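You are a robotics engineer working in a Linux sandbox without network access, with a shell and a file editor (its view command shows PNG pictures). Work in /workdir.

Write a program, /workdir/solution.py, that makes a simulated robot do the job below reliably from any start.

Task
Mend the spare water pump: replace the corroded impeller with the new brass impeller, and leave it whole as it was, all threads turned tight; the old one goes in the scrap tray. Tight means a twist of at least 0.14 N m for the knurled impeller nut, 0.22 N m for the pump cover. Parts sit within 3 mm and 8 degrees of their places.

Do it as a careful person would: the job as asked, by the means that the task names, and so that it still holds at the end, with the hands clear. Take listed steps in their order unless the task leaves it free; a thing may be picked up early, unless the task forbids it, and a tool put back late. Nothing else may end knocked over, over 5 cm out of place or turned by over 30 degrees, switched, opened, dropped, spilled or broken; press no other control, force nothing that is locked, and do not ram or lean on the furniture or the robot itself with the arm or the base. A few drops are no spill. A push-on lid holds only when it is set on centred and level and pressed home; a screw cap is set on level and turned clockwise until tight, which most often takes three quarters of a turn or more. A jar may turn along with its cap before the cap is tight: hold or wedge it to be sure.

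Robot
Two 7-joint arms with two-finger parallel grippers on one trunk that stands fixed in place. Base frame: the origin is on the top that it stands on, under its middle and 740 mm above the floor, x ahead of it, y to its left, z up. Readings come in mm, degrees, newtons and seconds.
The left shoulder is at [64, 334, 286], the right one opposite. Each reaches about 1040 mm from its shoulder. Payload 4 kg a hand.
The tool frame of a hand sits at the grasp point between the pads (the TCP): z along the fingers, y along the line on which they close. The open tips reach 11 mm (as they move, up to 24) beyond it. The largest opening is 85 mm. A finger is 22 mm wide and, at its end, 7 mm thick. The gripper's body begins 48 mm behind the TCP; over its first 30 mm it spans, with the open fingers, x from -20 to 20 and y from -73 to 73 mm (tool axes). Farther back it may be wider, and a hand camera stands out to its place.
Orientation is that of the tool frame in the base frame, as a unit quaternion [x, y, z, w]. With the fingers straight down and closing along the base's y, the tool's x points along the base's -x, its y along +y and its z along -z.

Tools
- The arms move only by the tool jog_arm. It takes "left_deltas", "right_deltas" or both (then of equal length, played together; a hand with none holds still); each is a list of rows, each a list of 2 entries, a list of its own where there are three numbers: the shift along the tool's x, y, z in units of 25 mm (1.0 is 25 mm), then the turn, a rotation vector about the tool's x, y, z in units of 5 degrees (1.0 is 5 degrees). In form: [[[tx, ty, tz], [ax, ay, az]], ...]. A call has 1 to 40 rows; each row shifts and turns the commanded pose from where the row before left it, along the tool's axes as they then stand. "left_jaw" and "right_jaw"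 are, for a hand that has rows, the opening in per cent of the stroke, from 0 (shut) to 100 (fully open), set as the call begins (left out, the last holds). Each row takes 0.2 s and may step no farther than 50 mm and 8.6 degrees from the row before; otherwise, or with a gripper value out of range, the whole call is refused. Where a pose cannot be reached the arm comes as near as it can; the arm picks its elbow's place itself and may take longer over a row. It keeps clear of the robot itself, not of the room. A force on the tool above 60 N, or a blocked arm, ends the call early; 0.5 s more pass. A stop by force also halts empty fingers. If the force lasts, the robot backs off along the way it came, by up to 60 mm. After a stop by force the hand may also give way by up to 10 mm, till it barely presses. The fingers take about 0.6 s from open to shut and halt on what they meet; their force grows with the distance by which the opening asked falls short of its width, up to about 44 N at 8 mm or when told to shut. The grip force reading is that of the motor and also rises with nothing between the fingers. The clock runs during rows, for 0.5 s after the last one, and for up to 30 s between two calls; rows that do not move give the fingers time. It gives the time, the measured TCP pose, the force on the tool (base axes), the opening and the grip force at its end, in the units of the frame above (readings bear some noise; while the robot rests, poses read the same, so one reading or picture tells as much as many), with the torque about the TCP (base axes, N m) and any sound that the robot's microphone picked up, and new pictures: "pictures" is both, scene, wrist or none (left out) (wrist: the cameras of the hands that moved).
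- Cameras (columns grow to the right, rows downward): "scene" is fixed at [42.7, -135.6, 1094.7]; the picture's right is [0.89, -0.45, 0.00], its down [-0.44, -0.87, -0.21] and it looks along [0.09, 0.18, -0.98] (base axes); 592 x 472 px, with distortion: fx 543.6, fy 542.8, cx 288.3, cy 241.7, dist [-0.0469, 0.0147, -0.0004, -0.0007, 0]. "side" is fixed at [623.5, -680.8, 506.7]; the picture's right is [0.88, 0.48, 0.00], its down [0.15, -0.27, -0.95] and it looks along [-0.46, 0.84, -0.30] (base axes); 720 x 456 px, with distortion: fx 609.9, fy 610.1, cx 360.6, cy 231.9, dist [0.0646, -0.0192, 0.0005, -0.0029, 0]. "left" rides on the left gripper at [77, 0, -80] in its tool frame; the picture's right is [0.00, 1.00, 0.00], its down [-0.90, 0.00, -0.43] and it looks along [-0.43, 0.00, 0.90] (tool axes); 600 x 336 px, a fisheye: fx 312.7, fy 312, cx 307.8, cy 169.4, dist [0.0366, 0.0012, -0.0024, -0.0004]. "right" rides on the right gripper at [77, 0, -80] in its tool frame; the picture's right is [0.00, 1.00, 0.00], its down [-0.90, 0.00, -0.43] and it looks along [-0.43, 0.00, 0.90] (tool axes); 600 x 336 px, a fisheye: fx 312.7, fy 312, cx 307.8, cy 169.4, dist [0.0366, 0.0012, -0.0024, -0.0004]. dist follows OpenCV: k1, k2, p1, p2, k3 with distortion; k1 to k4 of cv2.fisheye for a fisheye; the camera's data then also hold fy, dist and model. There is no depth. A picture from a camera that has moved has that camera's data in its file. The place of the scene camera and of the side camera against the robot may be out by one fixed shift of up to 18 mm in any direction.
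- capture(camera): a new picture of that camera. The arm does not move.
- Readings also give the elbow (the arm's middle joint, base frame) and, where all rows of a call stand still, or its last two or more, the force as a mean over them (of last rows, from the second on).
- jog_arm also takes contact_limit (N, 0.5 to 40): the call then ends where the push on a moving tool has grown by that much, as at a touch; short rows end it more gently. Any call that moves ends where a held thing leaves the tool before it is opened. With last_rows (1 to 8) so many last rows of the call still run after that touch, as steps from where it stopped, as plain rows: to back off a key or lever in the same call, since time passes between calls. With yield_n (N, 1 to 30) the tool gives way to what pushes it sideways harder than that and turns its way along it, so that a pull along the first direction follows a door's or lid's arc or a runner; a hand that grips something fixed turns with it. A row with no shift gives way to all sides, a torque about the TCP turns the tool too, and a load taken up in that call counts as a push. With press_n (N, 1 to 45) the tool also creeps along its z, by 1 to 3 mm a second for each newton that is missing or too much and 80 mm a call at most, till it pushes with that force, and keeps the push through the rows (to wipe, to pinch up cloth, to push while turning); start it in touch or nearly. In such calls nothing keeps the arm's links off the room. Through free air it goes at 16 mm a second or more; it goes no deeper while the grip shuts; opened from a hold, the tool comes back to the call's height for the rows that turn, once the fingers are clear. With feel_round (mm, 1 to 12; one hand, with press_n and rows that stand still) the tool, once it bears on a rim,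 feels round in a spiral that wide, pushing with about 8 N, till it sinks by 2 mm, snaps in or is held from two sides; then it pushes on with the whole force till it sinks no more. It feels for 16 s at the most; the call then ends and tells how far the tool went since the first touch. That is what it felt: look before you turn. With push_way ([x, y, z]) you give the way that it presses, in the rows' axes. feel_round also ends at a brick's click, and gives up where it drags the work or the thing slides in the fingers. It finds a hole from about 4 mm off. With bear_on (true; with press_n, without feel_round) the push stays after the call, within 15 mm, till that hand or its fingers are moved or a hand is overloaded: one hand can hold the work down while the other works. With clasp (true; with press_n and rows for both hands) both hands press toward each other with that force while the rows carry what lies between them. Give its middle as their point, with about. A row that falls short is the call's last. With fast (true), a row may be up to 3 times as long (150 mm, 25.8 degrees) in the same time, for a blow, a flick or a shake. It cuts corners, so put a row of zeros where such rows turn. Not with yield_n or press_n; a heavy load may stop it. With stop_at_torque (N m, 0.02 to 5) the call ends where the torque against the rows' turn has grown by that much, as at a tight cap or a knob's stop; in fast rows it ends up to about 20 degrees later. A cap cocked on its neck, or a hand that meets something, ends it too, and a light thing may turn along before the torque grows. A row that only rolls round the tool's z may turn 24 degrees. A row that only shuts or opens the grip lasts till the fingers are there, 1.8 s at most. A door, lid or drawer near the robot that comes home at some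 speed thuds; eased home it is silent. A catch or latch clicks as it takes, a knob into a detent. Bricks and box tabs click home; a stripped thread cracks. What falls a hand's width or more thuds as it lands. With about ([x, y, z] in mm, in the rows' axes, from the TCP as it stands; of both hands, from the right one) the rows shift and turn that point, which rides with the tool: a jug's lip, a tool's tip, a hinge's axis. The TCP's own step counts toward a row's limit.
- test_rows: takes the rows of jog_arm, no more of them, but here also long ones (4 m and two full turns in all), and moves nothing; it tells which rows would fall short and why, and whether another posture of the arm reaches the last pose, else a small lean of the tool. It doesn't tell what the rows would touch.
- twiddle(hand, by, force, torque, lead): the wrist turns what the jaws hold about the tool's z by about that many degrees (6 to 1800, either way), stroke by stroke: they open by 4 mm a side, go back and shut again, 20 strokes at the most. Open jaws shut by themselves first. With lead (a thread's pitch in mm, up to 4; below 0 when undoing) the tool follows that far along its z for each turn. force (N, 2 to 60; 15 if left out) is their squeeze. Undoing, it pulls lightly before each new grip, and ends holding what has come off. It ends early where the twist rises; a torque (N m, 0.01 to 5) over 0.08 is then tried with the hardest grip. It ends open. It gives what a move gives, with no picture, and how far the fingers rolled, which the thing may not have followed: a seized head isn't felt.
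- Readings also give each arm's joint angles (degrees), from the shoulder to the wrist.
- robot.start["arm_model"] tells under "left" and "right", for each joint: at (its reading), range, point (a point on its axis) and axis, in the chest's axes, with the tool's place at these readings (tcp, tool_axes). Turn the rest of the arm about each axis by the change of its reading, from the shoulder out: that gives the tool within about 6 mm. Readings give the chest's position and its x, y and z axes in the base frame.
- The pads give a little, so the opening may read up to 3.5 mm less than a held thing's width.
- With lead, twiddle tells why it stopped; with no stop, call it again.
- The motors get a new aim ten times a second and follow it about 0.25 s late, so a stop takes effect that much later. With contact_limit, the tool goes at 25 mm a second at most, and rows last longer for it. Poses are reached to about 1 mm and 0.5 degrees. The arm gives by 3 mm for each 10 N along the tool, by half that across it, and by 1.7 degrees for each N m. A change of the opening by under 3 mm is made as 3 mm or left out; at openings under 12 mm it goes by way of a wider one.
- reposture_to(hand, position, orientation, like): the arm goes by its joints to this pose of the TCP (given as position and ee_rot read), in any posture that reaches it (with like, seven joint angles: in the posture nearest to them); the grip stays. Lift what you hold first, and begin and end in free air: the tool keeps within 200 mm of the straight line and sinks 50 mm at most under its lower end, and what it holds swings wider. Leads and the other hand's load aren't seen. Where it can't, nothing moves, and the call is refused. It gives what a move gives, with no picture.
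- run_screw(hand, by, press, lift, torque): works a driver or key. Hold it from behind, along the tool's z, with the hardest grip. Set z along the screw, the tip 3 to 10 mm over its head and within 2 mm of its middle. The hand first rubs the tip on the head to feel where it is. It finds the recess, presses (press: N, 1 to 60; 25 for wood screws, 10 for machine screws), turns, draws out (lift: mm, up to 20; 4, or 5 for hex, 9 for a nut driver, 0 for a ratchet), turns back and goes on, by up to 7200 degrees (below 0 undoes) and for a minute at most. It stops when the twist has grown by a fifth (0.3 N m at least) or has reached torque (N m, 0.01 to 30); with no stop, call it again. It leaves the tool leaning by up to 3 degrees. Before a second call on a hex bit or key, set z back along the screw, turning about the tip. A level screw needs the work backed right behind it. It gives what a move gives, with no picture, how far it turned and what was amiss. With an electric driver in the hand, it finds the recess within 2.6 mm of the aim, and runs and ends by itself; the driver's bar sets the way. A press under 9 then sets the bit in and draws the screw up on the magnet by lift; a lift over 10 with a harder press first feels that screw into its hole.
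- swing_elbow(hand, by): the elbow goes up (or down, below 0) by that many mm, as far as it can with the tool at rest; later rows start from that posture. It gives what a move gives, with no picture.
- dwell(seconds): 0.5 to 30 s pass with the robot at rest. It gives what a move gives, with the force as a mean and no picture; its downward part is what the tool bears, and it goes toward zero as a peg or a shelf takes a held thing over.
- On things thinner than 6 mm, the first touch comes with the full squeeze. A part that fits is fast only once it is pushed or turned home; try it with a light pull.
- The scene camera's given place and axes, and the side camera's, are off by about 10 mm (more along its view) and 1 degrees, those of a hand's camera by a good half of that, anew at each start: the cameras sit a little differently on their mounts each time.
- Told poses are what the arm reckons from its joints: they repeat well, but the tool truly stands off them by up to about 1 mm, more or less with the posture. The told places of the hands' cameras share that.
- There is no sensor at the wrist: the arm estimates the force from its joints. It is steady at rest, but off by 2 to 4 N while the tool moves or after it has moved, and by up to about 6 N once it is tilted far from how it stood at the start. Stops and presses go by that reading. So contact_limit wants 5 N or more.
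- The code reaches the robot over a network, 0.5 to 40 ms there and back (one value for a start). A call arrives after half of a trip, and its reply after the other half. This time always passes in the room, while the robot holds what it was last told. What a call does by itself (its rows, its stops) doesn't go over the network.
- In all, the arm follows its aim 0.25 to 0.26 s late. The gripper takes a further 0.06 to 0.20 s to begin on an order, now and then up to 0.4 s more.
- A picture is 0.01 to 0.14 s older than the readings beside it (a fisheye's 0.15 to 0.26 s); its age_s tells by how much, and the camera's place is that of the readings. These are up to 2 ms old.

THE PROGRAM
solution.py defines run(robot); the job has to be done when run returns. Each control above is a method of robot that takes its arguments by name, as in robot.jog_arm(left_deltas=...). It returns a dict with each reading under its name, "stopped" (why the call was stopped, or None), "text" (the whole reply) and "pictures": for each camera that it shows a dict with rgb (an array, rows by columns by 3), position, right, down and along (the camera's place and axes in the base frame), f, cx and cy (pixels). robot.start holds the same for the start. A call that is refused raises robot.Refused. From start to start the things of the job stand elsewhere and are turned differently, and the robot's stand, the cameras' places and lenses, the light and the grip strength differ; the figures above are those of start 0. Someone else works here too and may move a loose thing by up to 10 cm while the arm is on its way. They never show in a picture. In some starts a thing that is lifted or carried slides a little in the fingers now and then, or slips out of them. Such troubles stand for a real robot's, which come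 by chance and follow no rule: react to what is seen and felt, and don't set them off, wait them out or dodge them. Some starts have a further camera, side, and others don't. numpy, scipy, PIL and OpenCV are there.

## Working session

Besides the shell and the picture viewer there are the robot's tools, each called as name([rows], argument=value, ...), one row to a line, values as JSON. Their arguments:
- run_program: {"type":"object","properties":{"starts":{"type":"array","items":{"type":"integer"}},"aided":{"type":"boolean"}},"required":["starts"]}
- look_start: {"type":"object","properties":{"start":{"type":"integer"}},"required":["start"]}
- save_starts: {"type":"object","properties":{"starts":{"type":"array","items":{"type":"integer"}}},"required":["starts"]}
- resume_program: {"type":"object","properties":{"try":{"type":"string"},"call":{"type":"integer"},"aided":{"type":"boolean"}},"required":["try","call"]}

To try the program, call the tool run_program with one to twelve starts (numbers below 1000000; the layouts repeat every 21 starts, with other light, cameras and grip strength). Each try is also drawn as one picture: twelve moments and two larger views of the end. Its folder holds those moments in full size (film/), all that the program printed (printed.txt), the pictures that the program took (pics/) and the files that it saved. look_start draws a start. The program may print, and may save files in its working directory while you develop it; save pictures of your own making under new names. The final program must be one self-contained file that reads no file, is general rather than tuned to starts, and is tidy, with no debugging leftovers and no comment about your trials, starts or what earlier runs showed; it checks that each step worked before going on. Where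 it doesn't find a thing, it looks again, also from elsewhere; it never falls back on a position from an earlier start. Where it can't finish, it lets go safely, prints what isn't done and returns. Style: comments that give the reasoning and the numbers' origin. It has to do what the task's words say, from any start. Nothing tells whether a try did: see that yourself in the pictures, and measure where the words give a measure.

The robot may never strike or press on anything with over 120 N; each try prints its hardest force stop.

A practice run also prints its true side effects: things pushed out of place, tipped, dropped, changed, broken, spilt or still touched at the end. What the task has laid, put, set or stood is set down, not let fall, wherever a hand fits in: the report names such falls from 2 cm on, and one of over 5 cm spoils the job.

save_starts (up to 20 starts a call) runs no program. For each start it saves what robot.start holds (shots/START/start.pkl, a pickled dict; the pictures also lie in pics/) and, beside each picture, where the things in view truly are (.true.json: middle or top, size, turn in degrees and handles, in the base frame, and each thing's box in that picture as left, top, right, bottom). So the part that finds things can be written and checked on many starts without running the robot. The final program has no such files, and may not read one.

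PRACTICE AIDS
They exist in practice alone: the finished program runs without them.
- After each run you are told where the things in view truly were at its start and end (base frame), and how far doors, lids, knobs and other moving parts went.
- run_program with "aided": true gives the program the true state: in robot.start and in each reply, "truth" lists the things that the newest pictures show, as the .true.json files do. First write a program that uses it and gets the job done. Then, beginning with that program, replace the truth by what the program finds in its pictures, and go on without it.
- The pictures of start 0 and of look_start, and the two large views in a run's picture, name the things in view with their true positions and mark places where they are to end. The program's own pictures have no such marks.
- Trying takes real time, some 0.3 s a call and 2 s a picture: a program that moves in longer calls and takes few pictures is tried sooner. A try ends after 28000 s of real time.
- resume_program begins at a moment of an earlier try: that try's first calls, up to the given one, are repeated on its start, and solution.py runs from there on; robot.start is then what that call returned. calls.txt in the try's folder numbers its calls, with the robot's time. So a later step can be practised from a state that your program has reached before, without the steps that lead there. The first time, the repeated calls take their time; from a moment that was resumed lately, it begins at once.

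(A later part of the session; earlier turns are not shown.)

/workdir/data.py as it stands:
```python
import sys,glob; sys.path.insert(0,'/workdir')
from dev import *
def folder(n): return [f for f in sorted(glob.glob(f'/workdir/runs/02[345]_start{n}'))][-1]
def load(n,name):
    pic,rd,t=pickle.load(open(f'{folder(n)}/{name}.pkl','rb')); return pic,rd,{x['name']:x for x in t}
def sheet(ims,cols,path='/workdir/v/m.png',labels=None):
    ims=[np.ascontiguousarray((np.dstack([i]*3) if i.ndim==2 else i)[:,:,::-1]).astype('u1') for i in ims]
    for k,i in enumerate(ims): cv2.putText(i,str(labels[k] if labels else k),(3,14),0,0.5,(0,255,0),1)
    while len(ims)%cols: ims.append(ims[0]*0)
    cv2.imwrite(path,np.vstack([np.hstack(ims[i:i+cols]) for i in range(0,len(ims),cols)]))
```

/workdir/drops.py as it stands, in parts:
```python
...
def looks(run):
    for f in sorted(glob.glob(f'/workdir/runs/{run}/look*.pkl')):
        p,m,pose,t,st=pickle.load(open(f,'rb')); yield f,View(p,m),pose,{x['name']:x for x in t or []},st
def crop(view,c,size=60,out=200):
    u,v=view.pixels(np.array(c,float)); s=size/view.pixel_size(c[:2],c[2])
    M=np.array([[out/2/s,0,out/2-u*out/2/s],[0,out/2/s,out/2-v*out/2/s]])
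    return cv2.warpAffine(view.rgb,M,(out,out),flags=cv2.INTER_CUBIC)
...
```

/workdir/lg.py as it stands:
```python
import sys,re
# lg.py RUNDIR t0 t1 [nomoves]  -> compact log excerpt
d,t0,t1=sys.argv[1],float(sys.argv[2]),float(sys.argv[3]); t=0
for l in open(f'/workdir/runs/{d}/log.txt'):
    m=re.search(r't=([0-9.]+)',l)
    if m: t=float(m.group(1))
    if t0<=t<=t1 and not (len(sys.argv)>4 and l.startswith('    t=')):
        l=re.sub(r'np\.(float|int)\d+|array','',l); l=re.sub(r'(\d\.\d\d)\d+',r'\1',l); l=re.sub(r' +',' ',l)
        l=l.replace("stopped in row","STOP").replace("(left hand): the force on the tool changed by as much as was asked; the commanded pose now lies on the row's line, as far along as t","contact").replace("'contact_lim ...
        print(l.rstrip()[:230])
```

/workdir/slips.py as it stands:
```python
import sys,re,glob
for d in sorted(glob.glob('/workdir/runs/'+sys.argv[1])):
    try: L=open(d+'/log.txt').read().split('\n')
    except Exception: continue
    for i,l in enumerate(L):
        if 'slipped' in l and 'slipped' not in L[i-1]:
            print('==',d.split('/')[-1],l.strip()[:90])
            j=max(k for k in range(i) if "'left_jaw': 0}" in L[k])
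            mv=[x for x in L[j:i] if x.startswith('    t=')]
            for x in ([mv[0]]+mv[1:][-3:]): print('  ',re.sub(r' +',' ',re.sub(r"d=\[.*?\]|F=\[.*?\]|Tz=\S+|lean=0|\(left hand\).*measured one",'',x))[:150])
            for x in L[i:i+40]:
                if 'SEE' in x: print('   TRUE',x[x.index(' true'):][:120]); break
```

run_program(starts=[0,4,6,10,11,12,14,15,16,17,18,19], aided=true)

```text
start 0: the program ran to its end; ended at 599 s after 467 calls; force stops 0; side effects: none; picture: runs/032_start0/film.png
truly, at the start (base frame, mm): new brass impeller middle [262.0, -32.0, 12.0], turned 66.0 degrees; pump cover middle [150.0, -130.0, 169.0], turned 90.0 degrees; scrap tray top [130.0, 60.0, 4.0], turned 0.0 degrees
truly, at the end (base frame, mm): new brass impeller middle [150.0, -130.0, 140.0], turned -90.0 degrees; pump cover middle [150.0, -130.0, 169.0], turned 178.0 degrees; corroded impeller middle [126.0, 58.0, 16.0], turned 135.0 degrees; scrap tray top [130.0, 60.0, 4.0], turned 0.0 degrees; scrap tray middle [130.0, 60.0, 11.0], turned 90.0 degrees
The impeller nut is tight: 0.50 N m.
The pump cover is tight: 1.09 N m.
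The pump is mended.
t=599 | {'reach': 78, 'look': 24}

start 4: the program ran to its end; ended at 841 s after 769 calls; force stops 0; side effects: none; picture: runs/032_start4/film.png
truly, at the start (base frame, mm): new brass impeller middle [205.0, -289.0, 12.0], turned -4.0 degrees; pump cover middle [20.0, -200.0, 169.0], turned 0.0 degrees; scrap tray top [210.0, -180.0, 4.0], turned -90.0 degrees; leaflet middle [294.0, 67.0, 133.0], turned 18.0 degrees; feed auger middle [465.0, -324.0, 24.0], turned 0.0 degrees; yoke middle [386.0, -195.0, 19.0], turned 0.0 degrees
truly, at the end (base frame, mm): new brass impeller middle [20.0, -200.0, 140.0], turned 0.0 degrees; pump cover middle [20.0, -200.0, 169.0], turned -178.0 degrees; corroded impeller middle [208.0, -182.0, 16.0], turned 45.0 degrees; scrap tray top [210.0, -180.0, 4.0], turned -90.0 degrees; scrap tray middle [210.0, -180.0, 11.0], turned 0.0 degrees
The impeller nut is tight: 0.42 N m.
the pump cover slipped from the fingers: looking for it
the pump cover slipped from the fingers: looking for it
The pump cover is tight: 0.92 N m.
The pump is mended.
t=841 | {'reach': 97, 'look': 30} | t=650 feel diffuser ring z=185.4 | t=698 heard: thud

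start 6: the program ran to its end; ended at 454 s after 439 calls; force stops 0; side effects: none; picture: runs/032_start6/film.png
truly, at the start (base frame, mm): new brass impeller middle [185.0, -283.0, 12.0], turned -2.0 degrees; pump cover middle [20.0, -200.0, 169.0], turned 0.0 degrees; scrap tray top [210.0, -180.0, 4.0], turned -90.0 degrees; leaflet middle [322.0, 116.0, 133.0], turned -8.0 degrees; yoke middle [386.0, -195.0, 19.0], turned 0.0 degrees; small enamel cup middle [490.0, -230.0, 17.0], turned 0.0 degrees
truly, at the end (base frame, mm): new brass impeller middle [20.0, -200.0, 140.0], turned 2.0 degrees; diffuser ring middle [-99.0, -309.0, 15.0], turned 135.0 degrees; knurled impeller nut middle [84.0, -171.0, 21.0], turned 89.0 degrees; pump cover middle [-140.0, -159.0, 29.0], turned -135.0 degrees; corroded impeller middle [207.0, -178.0, 16.0], turned 2.0 degrees; scrap tray top [210.0, -180.0, 4.0], turned -90.0 degrees; scrap tray middle [210.0, -180.0, 11.0], turned 0.0 degrees; yoke middle [386.0, -195.0, 19.0], turned 0.0 degrees
the impeller nut slipped from the fingers: looking for it
Stopped: the impeller nut is nowhere to be seen. Not done: screw the nut tight; put the diffuser ring back; screw the cover tight; lift the hand clear.
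t=454 | {'reach': 102, 'look': 30} | t=326 heard: thud

start 10: the program ran to its end; ended at 626 s after 496 calls; force stops 0; side effects: none; picture: runs/032_start10/film.png
truly, at the start (base frame, mm): new brass impeller middle [238.0, 23.0, 12.0], turned 123.0 degrees; pump cover middle [150.0, -130.0, 169.0], turned 90.0 degrees; scrap tray top [130.0, 60.0, 4.0], turned 0.0 degrees
truly, at the end (base frame, mm): new brass impeller middle [150.0, -130.0, 140.0], turned -179.0 degrees; pump cover middle [150.0, -130.0, 169.0], turned -178.0 degrees; scrap tray top [130.0, 60.0, 4.0], turned 0.0 degrees; scrap tray middle [130.0, 60.0, 11.0], turned 90.0 degrees
The impeller nut is tight: 0.43 N m.
The pump cover is tight: 1.01 N m.
The pump is mended.
t=626 | {'reach': 80, 'look': 26}

start 11: the program ran to its end; ended at 375 s after 328 calls; force stops 0; side effects: none; picture: runs/032_start11/film.png
truly, at the start (base frame, mm): new brass impeller middle [224.0, 84.0, 12.0], turned 94.0 degrees; pump cover middle [150.0, -130.0, 169.0], turned 90.0 degrees; scrap tray top [130.0, 60.0, 4.0], turned 0.0 degrees; feed auger middle [274.0, 315.0, 24.0], turned 90.0 degrees; scrap tray middle [130.0, 60.0, 11.0], turned 90.0 degrees; yoke middle [145.0, 236.0, 19.0], turned 90.0 degrees
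truly, at the end (base frame, mm): new brass impeller middle [150.0, -130.0, 140.0], turned -2.0 degrees; diffuser ring middle [221.0, -281.0, 15.0], turned 90.0 degrees; knurled impeller nut middle [238.0, -132.0, 7.0], turned 99.0 degrees; pump cover middle [-9.0, -152.0, 29.0], turned -177.0 degrees; corroded impeller middle [133.0, 59.0, 16.0], turned 134.0 degrees; scrap tray top [130.0, 60.0, 4.0], turned 0.0 degrees; scrap tray middle [130.0, 60.0, 11.0], turned 90.0 degrees; leaflet middle [-188.0, -20.0, 133.0], turned 91.0 degrees; yoke middle [145.0, 236.0, 19.0], turned 90.0 degrees
Stopped: the hand cannot get at the impeller nut. Not done: screw the nut tight; put the diffuser ring back; screw the cover tight; lift the hand clear.
t=375 | {'reach': 84, 'look': 30}

start 12: the program ran to its end; ended at 1403 s after 1308 calls; force stops 0; side effects: none; picture: runs/032_start12/film.png
truly, at the start (base frame, mm): new brass impeller middle [266.0, -10.0, 12.0], turned 86.0 degrees; pump cover middle [150.0, -130.0, 169.0], turned 90.0 degrees; scrap tray top [130.0, 60.0, 4.0], turned 0.0 degrees
truly, at the end (base frame, mm): new brass impeller middle [150.0, -130.0, 140.0], turned 85.0 degrees; diffuser ring middle [180.0, -289.0, 15.0], turned -135.0 degrees; knurled impeller nut middle [151.0, -130.0, 159.0], turned 60.0 degrees; pump cover middle [-10.0, -179.0, 29.0], turned -179.0 degrees; corroded impeller middle [140.0, 59.0, 16.0], turned 136.0 degrees; scrap tray top [130.0, 60.0, 4.0], turned 0.0 degrees; scrap tray middle [130.0, 60.0, 11.0], turned 90.0 degrees; leaflet middle [-201.0, 12.0, 133.0], turned 88.0 degrees; yoke middle [145.0, 236.0, 19.0], turned 90.0 degrees
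the impeller nut slipped from the fingers: looking for it
Stopped: 6 tries with the impeller nut have failed. Not done: screw the nut tight; put the diffuser ring back; screw the cover tight; lift the hand clear.
t=1403 | {'reach': 82, 'look': 26} | t=626 FALSE screw_on:impeller nut | t=884 FALSE screw_on:impeller nut | t=1142 FALSE screw_on:impeller nut | t=1401 FALSE screw_on:impeller nut

start 14: the program ran to its end; ended at 651 s after 536 calls; force stops 0; side effects: none; picture: runs/032_start14/film.png
truly, at the start (base frame, mm): new brass impeller middle [255.0, -9.0, 12.0], turned 95.0 degrees; pump cover middle [150.0, -130.0, 169.0], turned 90.0 degrees; scrap tray top [130.0, 60.0, 4.0], turned 0.0 degrees; feed auger middle [274.0, 315.0, 24.0], turned 90.0 degrees
truly, at the end (base frame, mm): new brass impeller middle [150.0, -130.0, 140.0], turned 90.0 degrees; pump cover middle [150.0, -130.0, 169.0], turned 177.0 degrees; corroded impeller middle [138.0, 58.0, 16.0], turned 135.0 degrees; scrap tray top [130.0, 60.0, 4.0], turned 0.0 degrees; scrap tray middle [130.0, 60.0, 11.0], turned 90.0 degrees
The impeller nut is tight: 0.32 N m.
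The pump cover is tight: 0.80 N m.
The pump is mended.
t=651 | {'reach': 82, 'look': 26}

start 15: the program ran to its end; ended at 505 s after 471 calls; force stops 0; side effects: wp worn was dropped, not set down; picture: runs/032_start15/film.png
truly, at the start (base frame, mm): new brass impeller middle [249.0, -19.0, 12.0], turned 101.0 degrees; pump cover middle [150.0, -130.0, 169.0], turned 90.0 degrees; scrap tray top [130.0, 60.0, 4.0], turned 0.0 degrees
truly, at the end (base frame, mm): new brass impeller middle [249.0, -19.0, 12.0], turned 101.0 degrees; diffuser ring middle [171.0, -290.0, 15.0], turned -135.0 degrees; knurled impeller nut middle [269.0, -202.0, 7.0], turned 60.0 degrees; pump cover middle [-10.0, -162.0, 29.0], turned -180.0 degrees; corroded impeller middle [149.0, -27.0, 12.0], turned -105.0 degrees; scrap tray top [130.0, 63.0, 4.0], turned 0.0 degrees; scrap tray middle [130.0, 63.0, 11.0], turned 90.0 degrees; yoke middle [145.0, 236.0, 19.0], turned 90.0 degrees; leaflet middle [-183.0, 126.0, 133.0], turned 88.0 degrees
the corroded impeller slipped from the fingers: looking for it
the corroded impeller slipped from the fingers: looking for it
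the fingers missed the corroded impeller: looking for it
the fingers missed the corroded impeller: looking for it
the fingers missed the corroded impeller: looking for it
the fingers missed the corroded impeller: looking for it
Stopped: 6 tries with the corroded impeller have failed. Not done: put the corroded impeller in the scrap tray; fit the brass impeller; screw the nut tight; put the diffuser ring back; screw the cover tight; lift the hand clear.
t=505 | {'reach': 111, 'look': 51} | t=312 heard: thud

start 16: the program ran to its end; ended at 785 s after 805 calls; force stops 0; side effects: none; picture: runs/032_start16/film.png
truly, at the start (base frame, mm): new brass impeller middle [174.0, -321.0, 12.0], turned -37.0 degrees; pump cover middle [20.0, -200.0, 169.0], turned 0.0 degrees; scrap tray top [210.0, -180.0, 4.0], turned -90.0 degrees; leaflet middle [309.0, 13.0, 133.0], turned -7.0 degrees; feed auger middle [465.0, -324.0, 24.0], turned 0.0 degrees
truly, at the end (base frame, mm): new brass impeller middle [20.0, -200.0, 140.0], turned 2.0 degrees; pump cover middle [20.0, -200.0, 169.0], turned -45.0 degrees; corroded impeller middle [209.0, -181.0, 16.0], turned -45.0 degrees; scrap tray top [210.0, -180.0, 4.0], turned -90.0 degrees; scrap tray middle [210.0, -180.0, 11.0], turned 0.0 degrees; leaflet middle [309.0, 13.0, 133.0], turned -7.0 degrees
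The impeller nut is tight: 0.34 N m.
The pump cover is tight: 1.07 N m.
The pump is mended.
t=785 | {'reach': 174, 'look': 29}

start 17: the program ran to its end; ended at 916 s after 850 calls; force stops 0; side effects: none; picture: runs/032_start17/film.png
truly, at the start (base frame, mm): new brass impeller middle [288.0, -93.0, 12.0], turned 112.0 degrees; pump cover middle [150.0, -130.0, 169.0], turned 90.0 degrees; scrap tray top [130.0, 60.0, 4.0], turned 0.0 degrees
truly, at the end (base frame, mm): new brass impeller middle [150.0, -130.0, 140.0], turned -5.0 degrees; diffuser ring middle [206.0, -284.0, 15.0], turned -147.0 degrees; knurled impeller nut middle [150.0, -131.0, 159.0], turned 150.0 degrees; pump cover middle [-11.0, -149.0, 29.0], turned -180.0 degrees; corroded impeller middle [130.0, 58.0, 16.0], turned 135.0 degrees; scrap tray top [130.0, 60.0, 4.0], turned 0.0 degrees; scrap tray middle [130.0, 60.0, 11.0], turned 90.0 degrees; leaflet middle [-189.0, 96.0, 133.0], turned 83.0 degrees; yoke middle [145.0, 236.0, 19.0], turned 90.0 degrees
the diffuser ring slipped from the fingers: looking for it
the impeller nut slipped from the fingers: looking for it
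the fingers missed the impeller nut: looking for it
the fingers missed the impeller nut: looking for it
Stopped: 6 tries with the impeller nut have failed. Not done: screw the nut tight; put the diffuser ring back; screw the cover tight; lift the hand clear.
t=916 | {'reach': 91, 'look': 30} | t=651 FALSE screw_on:impeller nut | t=914 FALSE screw_on:impeller nut

start 18: the program ran to its end; ended at 801 s after 827 calls; force stops 0; side effects: none; picture: runs/032_start18/film.png
truly, at the start (base frame, mm): new brass impeller middle [157.0, -326.0, 12.0], turned -17.0 degrees; pump cover middle [20.0, -200.0, 169.0], turned 0.0 degrees; scrap tray top [210.0, -180.0, 4.0], turned -90.0 degrees; leaflet middle [332.0, 48.0, 133.0], turned -16.0 degrees
truly, at the end (base frame, mm): new brass impeller middle [20.0, -200.0, 140.0], turned 0.0 degrees; pump cover middle [20.0, -200.0, 169.0], turned -46.0 degrees; corroded impeller middle [208.0, -181.0, 16.0], turned 0.0 degrees; scrap tray top [210.0, -180.0, 4.0], turned -90.0 degrees; scrap tray middle [210.0, -180.0, 11.0], turned 0.0 degrees
The impeller nut is tight: 0.30 N m.
The pump cover is tight: 0.93 N m.
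The pump is mended.
t=801 | {'reach': 165, 'look': 28}

start 19: the program ran to its end; ended at 604 s after 482 calls; force stops 0; side effects: none; picture: runs/032_start19/film.png
truly, at the start (base frame, mm): new brass impeller middle [279.0, 12.0, 12.0], turned 82.0 degrees; pump cover middle [150.0, -130.0, 169.0], turned 90.0 degrees; scrap tray top [130.0, 60.0, 4.0], turned 0.0 degrees
truly, at the end (base frame, mm): new brass impeller middle [150.0, -130.0, 140.0], turned 89.0 degrees; pump cover middle [150.0, -130.0, 169.0], turned -180.0 degrees; corroded impeller middle [131.0, 59.0, 16.0], turned 135.0 degrees; scrap tray top [130.0, 60.0, 4.0], turned 0.0 degrees; scrap tray middle [130.0, 60.0, 11.0], turned 90.0 degrees
The impeller nut is tight: 0.59 N m.
The pump cover is tight: 1.08 N m.
The pump is mended.
t=604 | {'reach': 82, 'look': 26}
```

```bash
cd /workdir; python3 slips.py '032*' | cut -c1-150; grep -h INHAND runs/032*/log.txt | awk '{ if ($0 ~ /[ \[]-?[3-9]\.|[0-9][0-9]\.[0-9]*\]/) print }' | cut -c1-100
```

```text
== 032_start12 !! pick Slip('the impeller nut slipped from the fingers')
    t=350.9 n=1 {'left_jaw': 0} p=[ 291. -129.5 26.5] yaw=-8 w=20.4 g=29.5 
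    t=352.4 n=8 {} p=[ 290.9 -129.4 175.6] yaw=-8 w=0.0 g=24.6 stopped in row 5 
   TRUE  true (array([ 259., -166.,    7.]), 23.0, 180, [0.0, 14.0])
== 032_start15 !! lay Slip('the corroded impeller slipped from the fingers')
    t=286.9 n=1 {'left_jaw': 0} p=[ 150.3 -130. 163.5] yaw=-67 w=22.0 g=31.6 
    t=289.4 n=10 {'contact_limit': 7} p=[ 150.7 -129.6 209.3] yaw=-67 w=22.0 g=32.2 
    t=290.6 n=11 {} p=[ 149.9 -129.6 221.5] yaw=-22 w=0.0 g=26.0 stopped in row 3 
   TRUE  true (array([ 150., -130.,  140.]), 90.0, 0, [128.0, 152.0])
== 032_start15 !! lay Slip('the corroded impeller slipped from the fingers')
    t=307.9 n=1 {'left_jaw': 0} p=[ 150.5 -129.5 163.6] yaw=-67 w=22.4 g=32.0 
    t=310.4 n=10 {'contact_limit': 7} p=[ 150.9 -129.4 209.6] yaw=-67 w=22.4 g=32.0 
    t=312.5 n=11 {} p=[132.9 57.6 211.9] yaw=-22 w=0.0 g=25.7 stopped in row 8 heard: thud
   TRUE  true (array([149., -27.,  12.]), -105.0, 180, [0.0, 24.0])
== 032_start17 !! lay Slip('the diffuser ring slipped from the fingers')
    t=124.4 n=1 {'left_jaw': 0} p=[ 149.6 -129.4 175.2] yaw=-90 w=40.0 g=30.1 
    t=126.3 n=7 {'contact_limit': 7} p=[ 149.4 -130.2 209.8] yaw=-90 w=40.0 g=30.2 
    t=131.3 n=18 {} p=[ 169.7 -289.5 93.6] yaw=45 w=0.0 g=18.4 stopped in row 18 
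   TRUE  true (array([ 206., -284.,   15.]), -147.0, 0, [0.0, 30.0])
== 032_start17 !! pick Slip('the impeller nut slipped from the fingers')
    t=335.5 n=1 {'left_jaw': 0} p=[ 269.9 -210.4 26.3] yaw=-52 w=20.3 g=29.8 
    t=336.8 n=9 {} p=[ 269.4 -210.8 186.6] yaw=-52 w=0.0 g=24.3 stopped in row 5 
   TRUE  true (array([ 232., -193.,    7.]), 85.0, 180, [0.0, 14.0])
== 032_start4 !! pick Slip('the pump cover slipped from the fingers')
    t=695.9 n=1 {'left_jaw': 0} p=[-138.1 -148.8 48. ] yaw=30 w=55.8 g=42.9 
    t=697.6 n=9 {} p=[-109.4 -158.3 234.6] yaw=30 w=0.0 g=34.9 stopped in row 6 heard: thud
   TRUE  true (array([-132., -159.,   29.]), 46.0, 0, [0.0, 58.0])
== 032_start4 !! pick Slip('the pump cover slipped from the fingers')
    t=715.1 n=1 {'left_jaw': 0} p=[-132.6 -159.4 48.4] yaw=30 w=55.8 g=42.6 
    t=716.5 n=9 {} p=[-131. -157.2 191.9] yaw=30 w=0.0 g=34.4 stopped in row 5 
   TRUE  true (array([-111., -186.,   29.]), 47.0, 0, [0.0, 58.0])
== 032_start6 !! lay Slip('the impeller nut slipped from the fingers')
    t=321.0 n=1 {'left_jaw': 0} p=[ 18.9 -200.6 183.3] yaw=-15 w=20.3 g=44.3 
    t=324.0 n=4 {'contact_limit': 7} p=[ 19.1 -200.5 191.2] yaw=75 w=20.3 g=44.2 
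    t=324.9 n=2 {'contact_limit': 7} p=[ 19.1 -200.3 199.9] yaw=75 w=20.3 g=44.1 
    t=326.5 n=8 {} p=[ 70. -78.9 184.1] yaw=75 w=0.0 g=31.5 stopped in row 5 heard: thud
   TRUE  true (array([  84., -171.,   21.]), 89.0, 0, [14.0, 28.0])
    INHAND impeller nut [-1.1  0.   6.8] tilt 179 yaw err 0.0
    INHAND impeller nut [-0.7 -0.4  7.2] tilt 180 yaw err -45.0
    INHAND impeller nut [-1.  -0.1  6.8] tilt 180 yaw err 0.0
    INHAND impeller nut [0.2 0.  6.9] tilt 180 yaw err -45.0
    INHAND diffuser ring [ 0.1 -0.  10.9] tilt 2 yaw err 24.5
```

```bash
cd /workdir && python3 lg.py 032_start12 362 398 | cut -c1-190; python3 lg.py 032_start12 555 585 | cut -c1-150
```

```text
 t=363.5 n=10 p=[ 266.3 -170. 64.1] d=[0.5 0. 0.1] yaw=-52 lean=20 F=[0.7, 0.0, 2.3] Tz=0.18 w=34.9 g=0.0
 t=364.2 n=1 p=[ 266.1 -169.8 64. ] d=[0.3 0.2 0. ] yaw=-52 lean=20 F=[1.3, 0.3, 1.6] Tz=0.22 w=34.9 g=0.0
 LOOK 24
 SEE impeller nut [(0.8, ([ 261.2, -166.8]))] raw [(0.8, ([ 261.2, -166.8]), [5.37, 5.37, 5.33])] true (([ 259., -166., 7.]), 23.0, 180, [0.0, 14.0])
 t=365.0 n=1 p=[ 264.9 -171.5 49.9] d=[ 0.2 -0.1 -0.1] yaw=-52 lean=20 F=[-0.2, 1.1, 0.8] Tz=0.17 w=34.9 g=0.1
 t=365.7 n=1 {jaw: 40.58} p=[ 265.1 -171.4 50.1] d=[0.4 0. 0.1] yaw=-52 lean=20 F=[-0.2, 1.1, 0.7] Tz=0.18 w=34.9 g=0.0
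 t=367.4 n=6 {cl: 7} p=[ 264.9 -171.1 27.5] d=[0.2 0.3 0.1] yaw=-52 lean=20 F=[1.1, -0.3, 1.8] Tz=0.16 w=34.9 g=0.1
 t=368.9 n=1 {jaw: 0} p=[ 264.9 -171.2 27.6] d=[0.2 0.2 0.2] yaw=-52 lean=20 F=[0.7, -0.5, 2.0] Tz=0.14 w=21.2 g=30.2
 t=371.3 n=8 p=[ 150.2 -129.3 212.7] d=[-0.6 0.6 0.2] yaw=-52 F=[0.0, 1.1, 0.2] Tz=-0.01 w=21.2 g=30.4
>> lay_aside:impeller nut t=371
>>> route:impeller nut t=371
 ROUTE [ 271.1 -169. ] [0] [(([ 150.8, -129.9, 212.5]), (-52.5), 0), (([ 271.1, -169. , 212.5]), (-52.5), 0), (([ 271.1, -169. , 64. ]), (-52.5), 0)] tests 1
>>> route:impeller nut t=371
 ROUTE [ 271.1 -169. ] [20] [(([ 150.8, -129.9, 212.5]), (-52.5), 0), (([ 274.6, -173.6, 212.5]), (-52.5), 20), (([ 274.6, -173.6, 64. ]), (-52.5), 20)] tests 1
>>> lay:impeller nut t=371
 t=373.5 n=7 p=[ 274.7 -173.8 64.7] d=[ 0.1 -0.2 0.7] yaw=-52 lean=20 F=[0.2, 1.1, 1.7] Tz=0.1 w=21.2 g=30.3
 t=376.6 n=12 {cl: 7} p=[ 274.8 -173.3 27.5] d=[0.2 0.3 8.1] yaw=-52 lean=20 F=[0.4, 0.6, 1.7] Tz=0.29 w=21.2 g=29.4 STOP 12 contact
 t=377.8 n=3 {cl: 7} p=[ 274.8 -173.4 27.4] d=[0.2 0.2 8. ] yaw=-52 lean=20 F=[-0.1, 0.6, 1.8] Tz=0.24 w=21.2 g=29.8 STOP 3 contacth
 t=378.9 n=1 {jaw: 40.58} p=[ 274.9 -173.4 27.4] d=[0.3 0.2 0. ] yaw=-52 lean=20 F=[0.2, 0.4, 1.5] Tz=0.26 w=34.0 g=0.0
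 t=379.6 n=1 p=[ 274.5 -173.7 65. ] d=[-0.1 -0.1 1. ] yaw=-52 lean=20 F=[1.2, 1.0, -0.5] Tz=0.11 w=34.0 g=0.0
 t=380.3 n=1 p=[ 274.7 -173.6 64.6] d=[ 0.1 -0. 0.6] yaw=-52 lean=20 F=[1.4, 1.0, -0.6] Tz=0.13 w=34.0 g=0.1
 LOOK 25
 SEE impeller nut [(0.81, ([ 271.2, -168. ]))] raw [(0.81, ([ 271.2, -168. ]), [5.36, 5.36, 5.32])] true (([ 270., -168., 7.]), 22.0, 180, [0.0, 14.0])
 t=383.2 n=7 p=[ 151.3 -130.4 212.6] d=[ 0.5 -0.5 0.1] yaw=-52 F=[1.9, 0.0, -0.5] Tz=0.04 w=34.0 g=0.1
 PART True [ 271.2 -168. ] 60.0 False (([ 270., -168., 7.]), 22.0, 180, [0.0, 14.0])
 = refit False
> refit:impeller nut t=383
>> pick:impeller nut t=383
>>> route:impeller nut t=383
 ROUTE [ 271.2 -168. ] (0, 20) [(([ 150.8, -129.9, 212.5]), (-52.5), 0), (([ 271.2, -168. , 212.5]), (-52.5), 0), (([ 271.2, -168. , 64. ]), (-52.5), 0)] tests 1
 t=384.7 n=1 {jaw: 40.58} p=[ 151. -129.8 212.4] d=[ 0.2 0.1 -0.1] yaw=-52 F=[1.8, 0.5, -0.3] Tz=0.02 w=34.0 g=0.1
 t=386.7 n=7 p=[ 271.4 -167.5 63.9] d=[ 0.2 0.5 -0.1] yaw=-52 F=[2.0, 1.9, 1.3] Tz=0.13 w=34.0 g=0.0
 t=387.4 n=1 p=[ 271.1 -167.6 64.3] d=[-0.1 0.4 0.3] yaw=-52 F=[1.8, 2.0, 1.5] Tz=0.13 w=34.0 g=0.1
 LOOK 26
 SEE impeller nut [(0.86, ([ 271.2, -168.2]))] raw [(0.86, ([ 271.2, -168.2]), [5.52, 5.51, 5.5])] true (([ 270., -168., 7.]), 22.0, 180, [0.0, 14.0])
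 t=388.2 n=1 p=[ 271.4 -168. 49.8] d=[ 0.2 0.2 -0.2] yaw=-52 F=[0.7, 1.4, 0.4] Tz=0.25 w=34.0 g=0.1
 t=388.9 n=1 {jaw: 40.58} p=[ 271.3 -168. 50.1] d=[0.1 0.2 0.1] yaw=-52 F=[0.8, 1.5, 0.4] Tz=0.25 w=34.0 g=0.1
 t=390.6 n=6 {cl: 7} p=[ 270.9 -167.7 26.5] d=[-0.3 0.5 0. ] yaw=-52 F=[1.4, 1.6, -0.3] Tz=0.17 w=34.0 g=0.1
 t=391.8 n=1 {jaw: 0} p=[ 271.1 -168.2 26.8] d=[-0.1 -0. 0.3] yaw=-52 F=[1.8, 1.2, -0.7] Tz=0.05 w=21.2 g=30.4
 t=394.0 n=8 p=[ 150.2 -129.5 212.7] d=[-0.6 0.4 0.2] yaw=-52 F=[-0.1, 0.6, -1.1] Tz=0.05 w=21.2 g=29.8
>> seat:impeller nut t=394
 INHAND impeller nut [-1.9 0. 0.2] tilt 180 yaw err -38.0
 t=394.8 n=1 p=[ 150.7 -129.6 212.5] d=[-0.1 0.3 0. ] yaw=-52 F=[0.0, 0.7, -1.0] Tz=0.05 w=21.2 g=29.4
 t=395.4 n=1 p=[ 150.9 -129.6 202.2] d=[ 0.1 0.3 -0.3] yaw=-52 F=[2.3, 1.3, -0.7] Tz=0.18 w=21.2 g=30.3
 t=397.2 n=6 {cl: 10} p=[ 151.5 -130.4 179.6] d=[ 0.7 -0.5 0.6] yaw=-52 F=[2.8, -1.2, 0.8] Tz=-0.02 w=20.4 g=29.7
>> screw_on:impeller nut t=398
 t=555.6 n=1 {jaw: 40.58} p=[ 150.7 -129.7 178.2] d=[-0.1 0.2 0.8] yaw=-188 F=[0.0, 0.8, 0.8] Tz=-0.04 w=34.3 g=0.1
 t=559.7 n=10 p=[ 150.9 -130. 178.2] d=[ 0.1 -0.1 0.8] yaw=38 F=[-0.2, 1.0, -0.2] Tz=0.0 w=34.3 g=0.1
 t=560.4 n=1 p=[ 150.8 -129.8 178.8] d=[0. 0.1 0.3] yaw=38 F=[-0.3, 1.0, -0.6] Tz=-0.01 w=34.3 g=0.1
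 t=561.9 n=1 {jaw: 0} p=[ 150.8 -129.8 178.8] d=[0. 0.1 0.3] yaw=38 F=[-0.4, 1.0, -0.8] Tz=0.03 w=20.4 g=29.4
 t=562.6 n=1 p=[ 150.8 -129.8 178.8] d=[0. 0.1 1.4] yaw=38 F=[-0.7, 1.6, 1.8] Tz=0.03 w=20.4 g=29.2
 t=563.3 n=1 p=[ 150.8 -129.8 178.8] d=[0. 0.1 1.4] yaw=38 F=[-0.7, 1.5, 1.7] Tz=0.03 w=20.4 g=30.0
 t=564.0 n=1 p=[ 150.5 -130.2 178.8] d=[-0.3 -0.3 1.4] yaw=32 F=[1.2, -0.7, 2.6] Tz=0.08 w=20.4 g=29.9
 t=564.7 n=1 p=[ 151.2 -130.1 178.8] d=[ 0.4 -0.2 1.4] yaw=26 F=[2.0, 2.0, 2.5] Tz=0.1 w=20.4 g=29.5
 t=565.4 n=1 p=[ 151.1 -130.5 178.9] d=[ 0.3 -0.6 1.5] yaw=20 F=[0.6, 1.7, 6.2] Tz=0.02 w=20.4 g=29.9
 t=566.1 n=1 p=[ 150.3 -130. 178.7] d=[-0.5 -0.1 1.3] yaw=14 F=[1.4, 2.0, 5.2] Tz=0.04 w=20.4 g=29.6
 t=566.8 n=1 p=[ 150.4 -130. 178.7] d=[-0.4 -0.1 1.3] yaw=8 F=[1.2, 1.5, 4.8] Tz=0.03 w=20.4 g=29.4
 t=567.5 n=1 p=[ 150.3 -130.4 178.7] d=[-0.5 -0.5 1.3] yaw=2 F=[0.8, 1.2, 3.3] Tz=0.03 w=20.4 g=29.4
 t=568.2 n=1 p=[ 151.1 -130. 178.7] d=[ 0.3 -0.1 1.3] yaw=-4 F=[-0.1, 1.9, 3.2] Tz=0.1 w=20.4 g=29.7
 t=568.9 n=1 p=[ 151.1 -130.3 178.7] d=[ 0.3 -0.4 1.3] yaw=-10 F=[0.2, 0.2, 3.1] Tz=0.06 w=20.4 g=30.1
 t=569.6 n=1 p=[ 150.9 -130.2 178.7] d=[ 0.1 -0.3 1.3] yaw=-16 F=[1.0, -0.3, 2.3] Tz=0.03 w=20.4 g=30.0
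 t=570.4 n=1 p=[ 150.9 -130.5 178.7] d=[ 0.1 -0.6 1.3] yaw=-22 F=[1.4, 0.3, 3.3] Tz=0.03 w=20.4 g=29.6
 t=571.1 n=1 p=[ 150.5 -130.2 178.6] d=[-0.3 -0.3 1.2] yaw=-28 F=[1.4, 0.6, 4.4] Tz=-0.02 w=20.4 g=30.0
 t=571.8 n=1 p=[ 150.6 -130.4 178.6] d=[-0.2 -0.5 1.2] yaw=-34 F=[0.4, 0.3, 2.5] Tz=0.01 w=20.4 g=29.5
 t=572.5 n=1 p=[ 150.4 -130.7 178.6] d=[-0.4 -0.8 1.2] yaw=-40 F=[-0.8, 1.6, 3.1] Tz=-0.05 w=20.4 g=30.3
 t=573.2 n=1 p=[ 150.4 -130.7 178.5] d=[-0.4 -0.8 1.1] yaw=-46 F=[2.2, 1.3, 2.4] Tz=0.01 w=20.4 g=29.6
 t=573.9 n=1 p=[ 150.6 -130.4 178.5] d=[-0.2 -0.5 1.1] yaw=-52 F=[1.0, 0.8, 3.6] Tz=0.03 w=20.4 g=29.9
 t=574.6 n=1 p=[ 150.6 -131. 178.5] d=[-0.2 -1.1 1.1] yaw=-58 F=[-0.1, 0.2, 2.9] Tz=0.03 w=20.4 g=29.8
 t=575.3 n=1 p=[ 150.3 -130. 178.3] d=[-0.5 -0.1 0.9] yaw=-64 F=[0.5, 0.9, 2.6] Tz=0.05 w=20.4 g=29.9
 t=576.0 n=1 p=[ 150.1 -130.2 178.3] d=[-0.7 -0.3 0.9] yaw=-70 F=[0.4, 1.1, 2.2] Tz=-0.02 w=20.4 g=29.6
 t=576.7 n=1 p=[ 150.5 -129.8 178.3] d=[-0.3 0.1 0.9] yaw=-76 F=[0.8, 1.9, 2.1] Tz=0.06 w=20.4 g=29.8
 t=577.4 n=1 p=[ 150.2 -130.3 178.3] d=[-0.6 -0.4 0.9] yaw=-82 F=[1.3, 1.5, 2.5] Tz=0.05 w=20.4 g=29.5
 t=578.1 n=1 p=[ 150.5 -129.9 178.3] d=[-0.3 0. 0.9] yaw=-88 F=[-0.1, 1.0, 3.2] Tz=0.13 w=20.4 g=29.7
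 t=578.8 n=1 p=[ 150.7 -130. 178.3] d=[-0.1 -0.1 0.9] yaw=-94 F=[1.3, -0.1, 4.1] Tz=0.07 w=20.4 g=29.5
 t=579.5 n=1 p=[ 150.5 -130.3 178.3] d=[-0.3 -0.4 0.9] yaw=-100 F=[1.3, -0.3, 3.3] Tz=0.03 w=20.4 g=29.8
 t=580.2 n=1 p=[ 150.3 -130.3 178.3] d=[-0.5 -0.4 0.9] yaw=-106 F=[0.4, 0.5, 2.8] Tz=0.09 w=20.4 g=29.8
 t=581.0 n=1 p=[ 150.4 -129.9 178.2] d=[-0.4 0. 0.8] yaw=-112 F=[0.2, 0.0, 2.9] Tz=0.11 w=20.4 g=29.8
 t=581.7 n=1 p=[ 150.1 -130.1 178.2] d=[-0.7 -0.2 0.8] yaw=-118 F=[-0.4, 0.6, 2.9] Tz=0.04 w=20.4 g=29.7
 t=582.4 n=1 p=[ 150.2 -129.6 178.2] d=[-0.6 0.3 0.8] yaw=-124 F=[0.2, 2.3, 3.1] Tz=0.0 w=20.4 g=30.0
 t=583.1 n=1 p=[ 150.4 -130.5 178.2] d=[-0.4 -0.6 0.8] yaw=-130 F=[-0.7, 1.1, 2.7] Tz=-0.07 w=20.4 g=29.9
 t=583.8 n=1 p=[ 150.4 -130. 178.2] d=[-0.4 -0.1 0.8] yaw=-136 F=[1.8, 1.9, 3.2] Tz=-0.01 w=20.4 g=30.1
 t=584.5 n=1 p=[ 150.2 -130.1 178.2] d=[-0.6 -0.2 0.8] yaw=-142 F=[0.1, 1.8, 2.7] Tz=0.04 w=20.4 g=29.6
```

```bash
cd /workdir && python3 lg.py 032_start4 622 670 | cut -c1-170 | head -40; python3 - <<'EOF'
import sys; sys.path.insert(0,'/workdir')
from drops import *
ims=[];lab=[]
for run in ('032_start12','032_start17','032_start0','032_start19'):
  for f,view,pose,t,st in looks(run):
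    x=t.get('knurled impeller nut')
    if x and pose[0][2]<70 and 'nut' in st[-1]:
        ims.append(crop(view,x['centre'],20,220)); lab.append(f"{run[9:]}/{f[-6:-4]} t{x['tilt']}")
sheet(ims,6,labels=lab)
EOF
```

```text
 t=623.0 n=8 {cl: 7} p=[-129. -299.1 35.5] d=[-0.3 0. -0.5] yaw=0 F=[-1.8, 0.2, -0.1] Tz=0.05 w=56.2 g=0.1
 t=624.7 n=1 {jaw: 0} p=[-128.9 -299.2 35.7] d=[-0.2 -0.1 -0.3] yaw=0 F=[-1.9, 0.0, -0.2] Tz=0.08 w=41.3 g=42.6
 t=627.0 n=8 p=[ 19.8 -199.1 221.9] d=[-0.1 0.8 -0.1] yaw=0 F=[-0.9, -2.7, -0.5] Tz=-0.1 w=41.3 g=41.5
>> seat:diffuser ring t=627
 INHAND diffuser ring [ 0.1 -0. 10.9] tilt 2 yaw err 24.5
 t=627.7 n=1 p=[ 19.4 -199.6 221.9] d=[-0.5 0.3 -0.1] yaw=0 F=[-1.2, -2.8, -0.4] Tz=-0.13 w=41.3 g=41.7
 t=629.4 n=6 p=[ 19.4 -199.9 211.3] d=[-0.5 -0. -0.7] yaw=45 F=[0.5, -1.5, 0.0] Tz=-0.11 w=41.3 g=41.4
 t=631.9 n=11 {cl: 10} p=[ 19.4 -199.4 186.4] d=[-0.5 0.5 16.4] yaw=45 F=[-0.7, -1.9, -0.5] Tz=-0.09 w=41.3 g=41.1 STOP 10 contact
 t=633.1 n=5 {cl: 10} p=[ 19.7 -199.6 186.4] d=[-0.2 0.3 16.4] yaw=45 F=[-0.3, -1.4, 0.2] Tz=0.08 w=41.3 g=41.6 STOP 4 contacth
 t=650.2 n=2 {'press_n': 8, 'feel_round': 4} p=[ 19.3 -199.2 185.4] d=[-0.6 0.7 -1. ] yaw=45 F=[2.3, -0.6, 8.1] Tz=-0.12 w=40.2 g=38.1
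 t=651.8 n=5 p=[ 15.6 -196.5 217.2] d=[-3.7 2.7 31.8] yaw=45 F=[-0.4, 1.1, 0.4] Tz=-0.14 w=40.2 g=38.3
 t=652.5 n=1 p=[ 20.6 -200.7 222.3] d=[ 0.7 -0.8 0.3] yaw=45 F=[-1.4, -0.7, -0.9] Tz=-0.21 w=40.2 g=38.9
 = seat False
>> lay_aside:diffuser ring t=652
>>> route:diffuser ring t=652
 ROUTE [-118.7 -299.5] [0] [(([ 19.9, -199.9, 222. ]), (-0.22), 0), (([-118.7, -299.5, 222. ]), (-0.22), 0), (([-118.7, -299.5, 80. ]), (-0.22), 0)] tests 2
>>> lay:diffuser ring t=652
 t=655.2 n=9 p=[-117.9 -299.5 79.1] d=[ 0.8 -0. -0.9] yaw=-0 F=[-1.1, 0.1, -0.7] Tz=-0.11 w=40.2 g=38.3
 t=658.0 n=13 {cl: 7} p=[-118. -299.4 45.8] d=[ 0.7 0.1 17.8] yaw=-0 F=[-1.1, 0.0, -0.1] Tz=0.03 w=40.2 g=38.2 STOP 11 contact
 t=659.1 n=5 {cl: 7} p=[-118.1 -299.6 45.7] d=[ 0.6 -0.1 17.7] yaw=-0 F=[-1.2, -0.4, -0.9] Tz=-0.06 w=40.2 g=38.8 STOP 3 contacth
 t=660.0 n=1 {jaw: 65.76} p=[-118.1 -299.6 45.5] d=[ 0.6 -0.1 -0.2] yaw=-0 F=[-1.2, -0.6, -0.7] Tz=-0.05 w=56.2 g=0.2
 t=660.7 n=1 p=[-118. -299.6 80. ] d=[ 0.7 -0.1 0. ] yaw=-0 F=[-0.9, -0.8, 0.4] Tz=-0.05 w=56.2 g=0.1
 t=661.4 n=1 p=[-118. -299.6 80.1] d=[ 0.7 -0.1 0.1] yaw=-0 F=[-1.3, -0.3, 0.6] Tz=-0.04 w=56.2 g=0.0
 LOOK 24
 SEE diffuser ring [(0.69, ([-117.9, -299.5]))] raw [(0.69, ([-117.9, -299.5]), [4.02, 4.04, 3.93])] true (([-118., -300., 15.]), -38.0, 0, [0.0, 30.0])
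 t=664.2 n=7 p=[ 20.1 -200.5 221.2] d=[ 0.2 -0.6 -0.8] yaw=-0 F=[-1.2, -0.2, -1.5] Tz=0.07 w=56.2 g=0.0
 PART True [-117.9 -299.5] -67.7 False (([-118., -300., 15.]), -38.0, 0, [0.0, 30.0])
 = refit False
> refit:diffuser ring t=664
>> pick:diffuser ring t=664
>>> route:diffuser ring t=664
 ROUTE [-117.9 -299.5] (0, 20) [(([ 19.9, -199.9, 222. ]), (-0.22), 0), (([-117.9, -299.5, 222. ]), (-0.22), 0), (([-117.9, -299.5, 80. ]), (-0.22), 0)] tests 1
 t=665.7 n=1 {jaw: 65.76} p=[ 20. -200.5 222.4] d=[ 0.1 -0.6 0.4] yaw=-0 F=[-0.6, -0.3, -1.4] Tz=-0.06 w=56.2 g=0.1
 t=667.8 n=7 p=[-116.8 -299.1 80. ] d=[1.1 0.4 0. ] yaw=-0 F=[-0.8, -1.6, -0.1] Tz=-0.03 w=56.2 g=0.0
 t=668.5 n=1 p=[-117. -299. 80.1] d=[0.9 0.5 0.1] yaw=-0 F=[-0.8, -1.5, 0.4] Tz=-0.03 w=56.2 g=0.1
 LOOK 25
 SEE diffuser ring [(0.73, ([-117.9, -299.6]))] raw [(0.73, ([-117.9, -299.6]), [4.08, 4.09, 4.01])] true (([-118., -300., 15.]), -38.0, 0, [0.0, 30.0])
 t=669.4 n=1 p=[-117.1 -299.3 66.8] d=[0.8 0.3 0.8] yaw=-0 F=[0.4, 0.2, 0.0] Tz=-0.1 w=56.2 g=0.1
```

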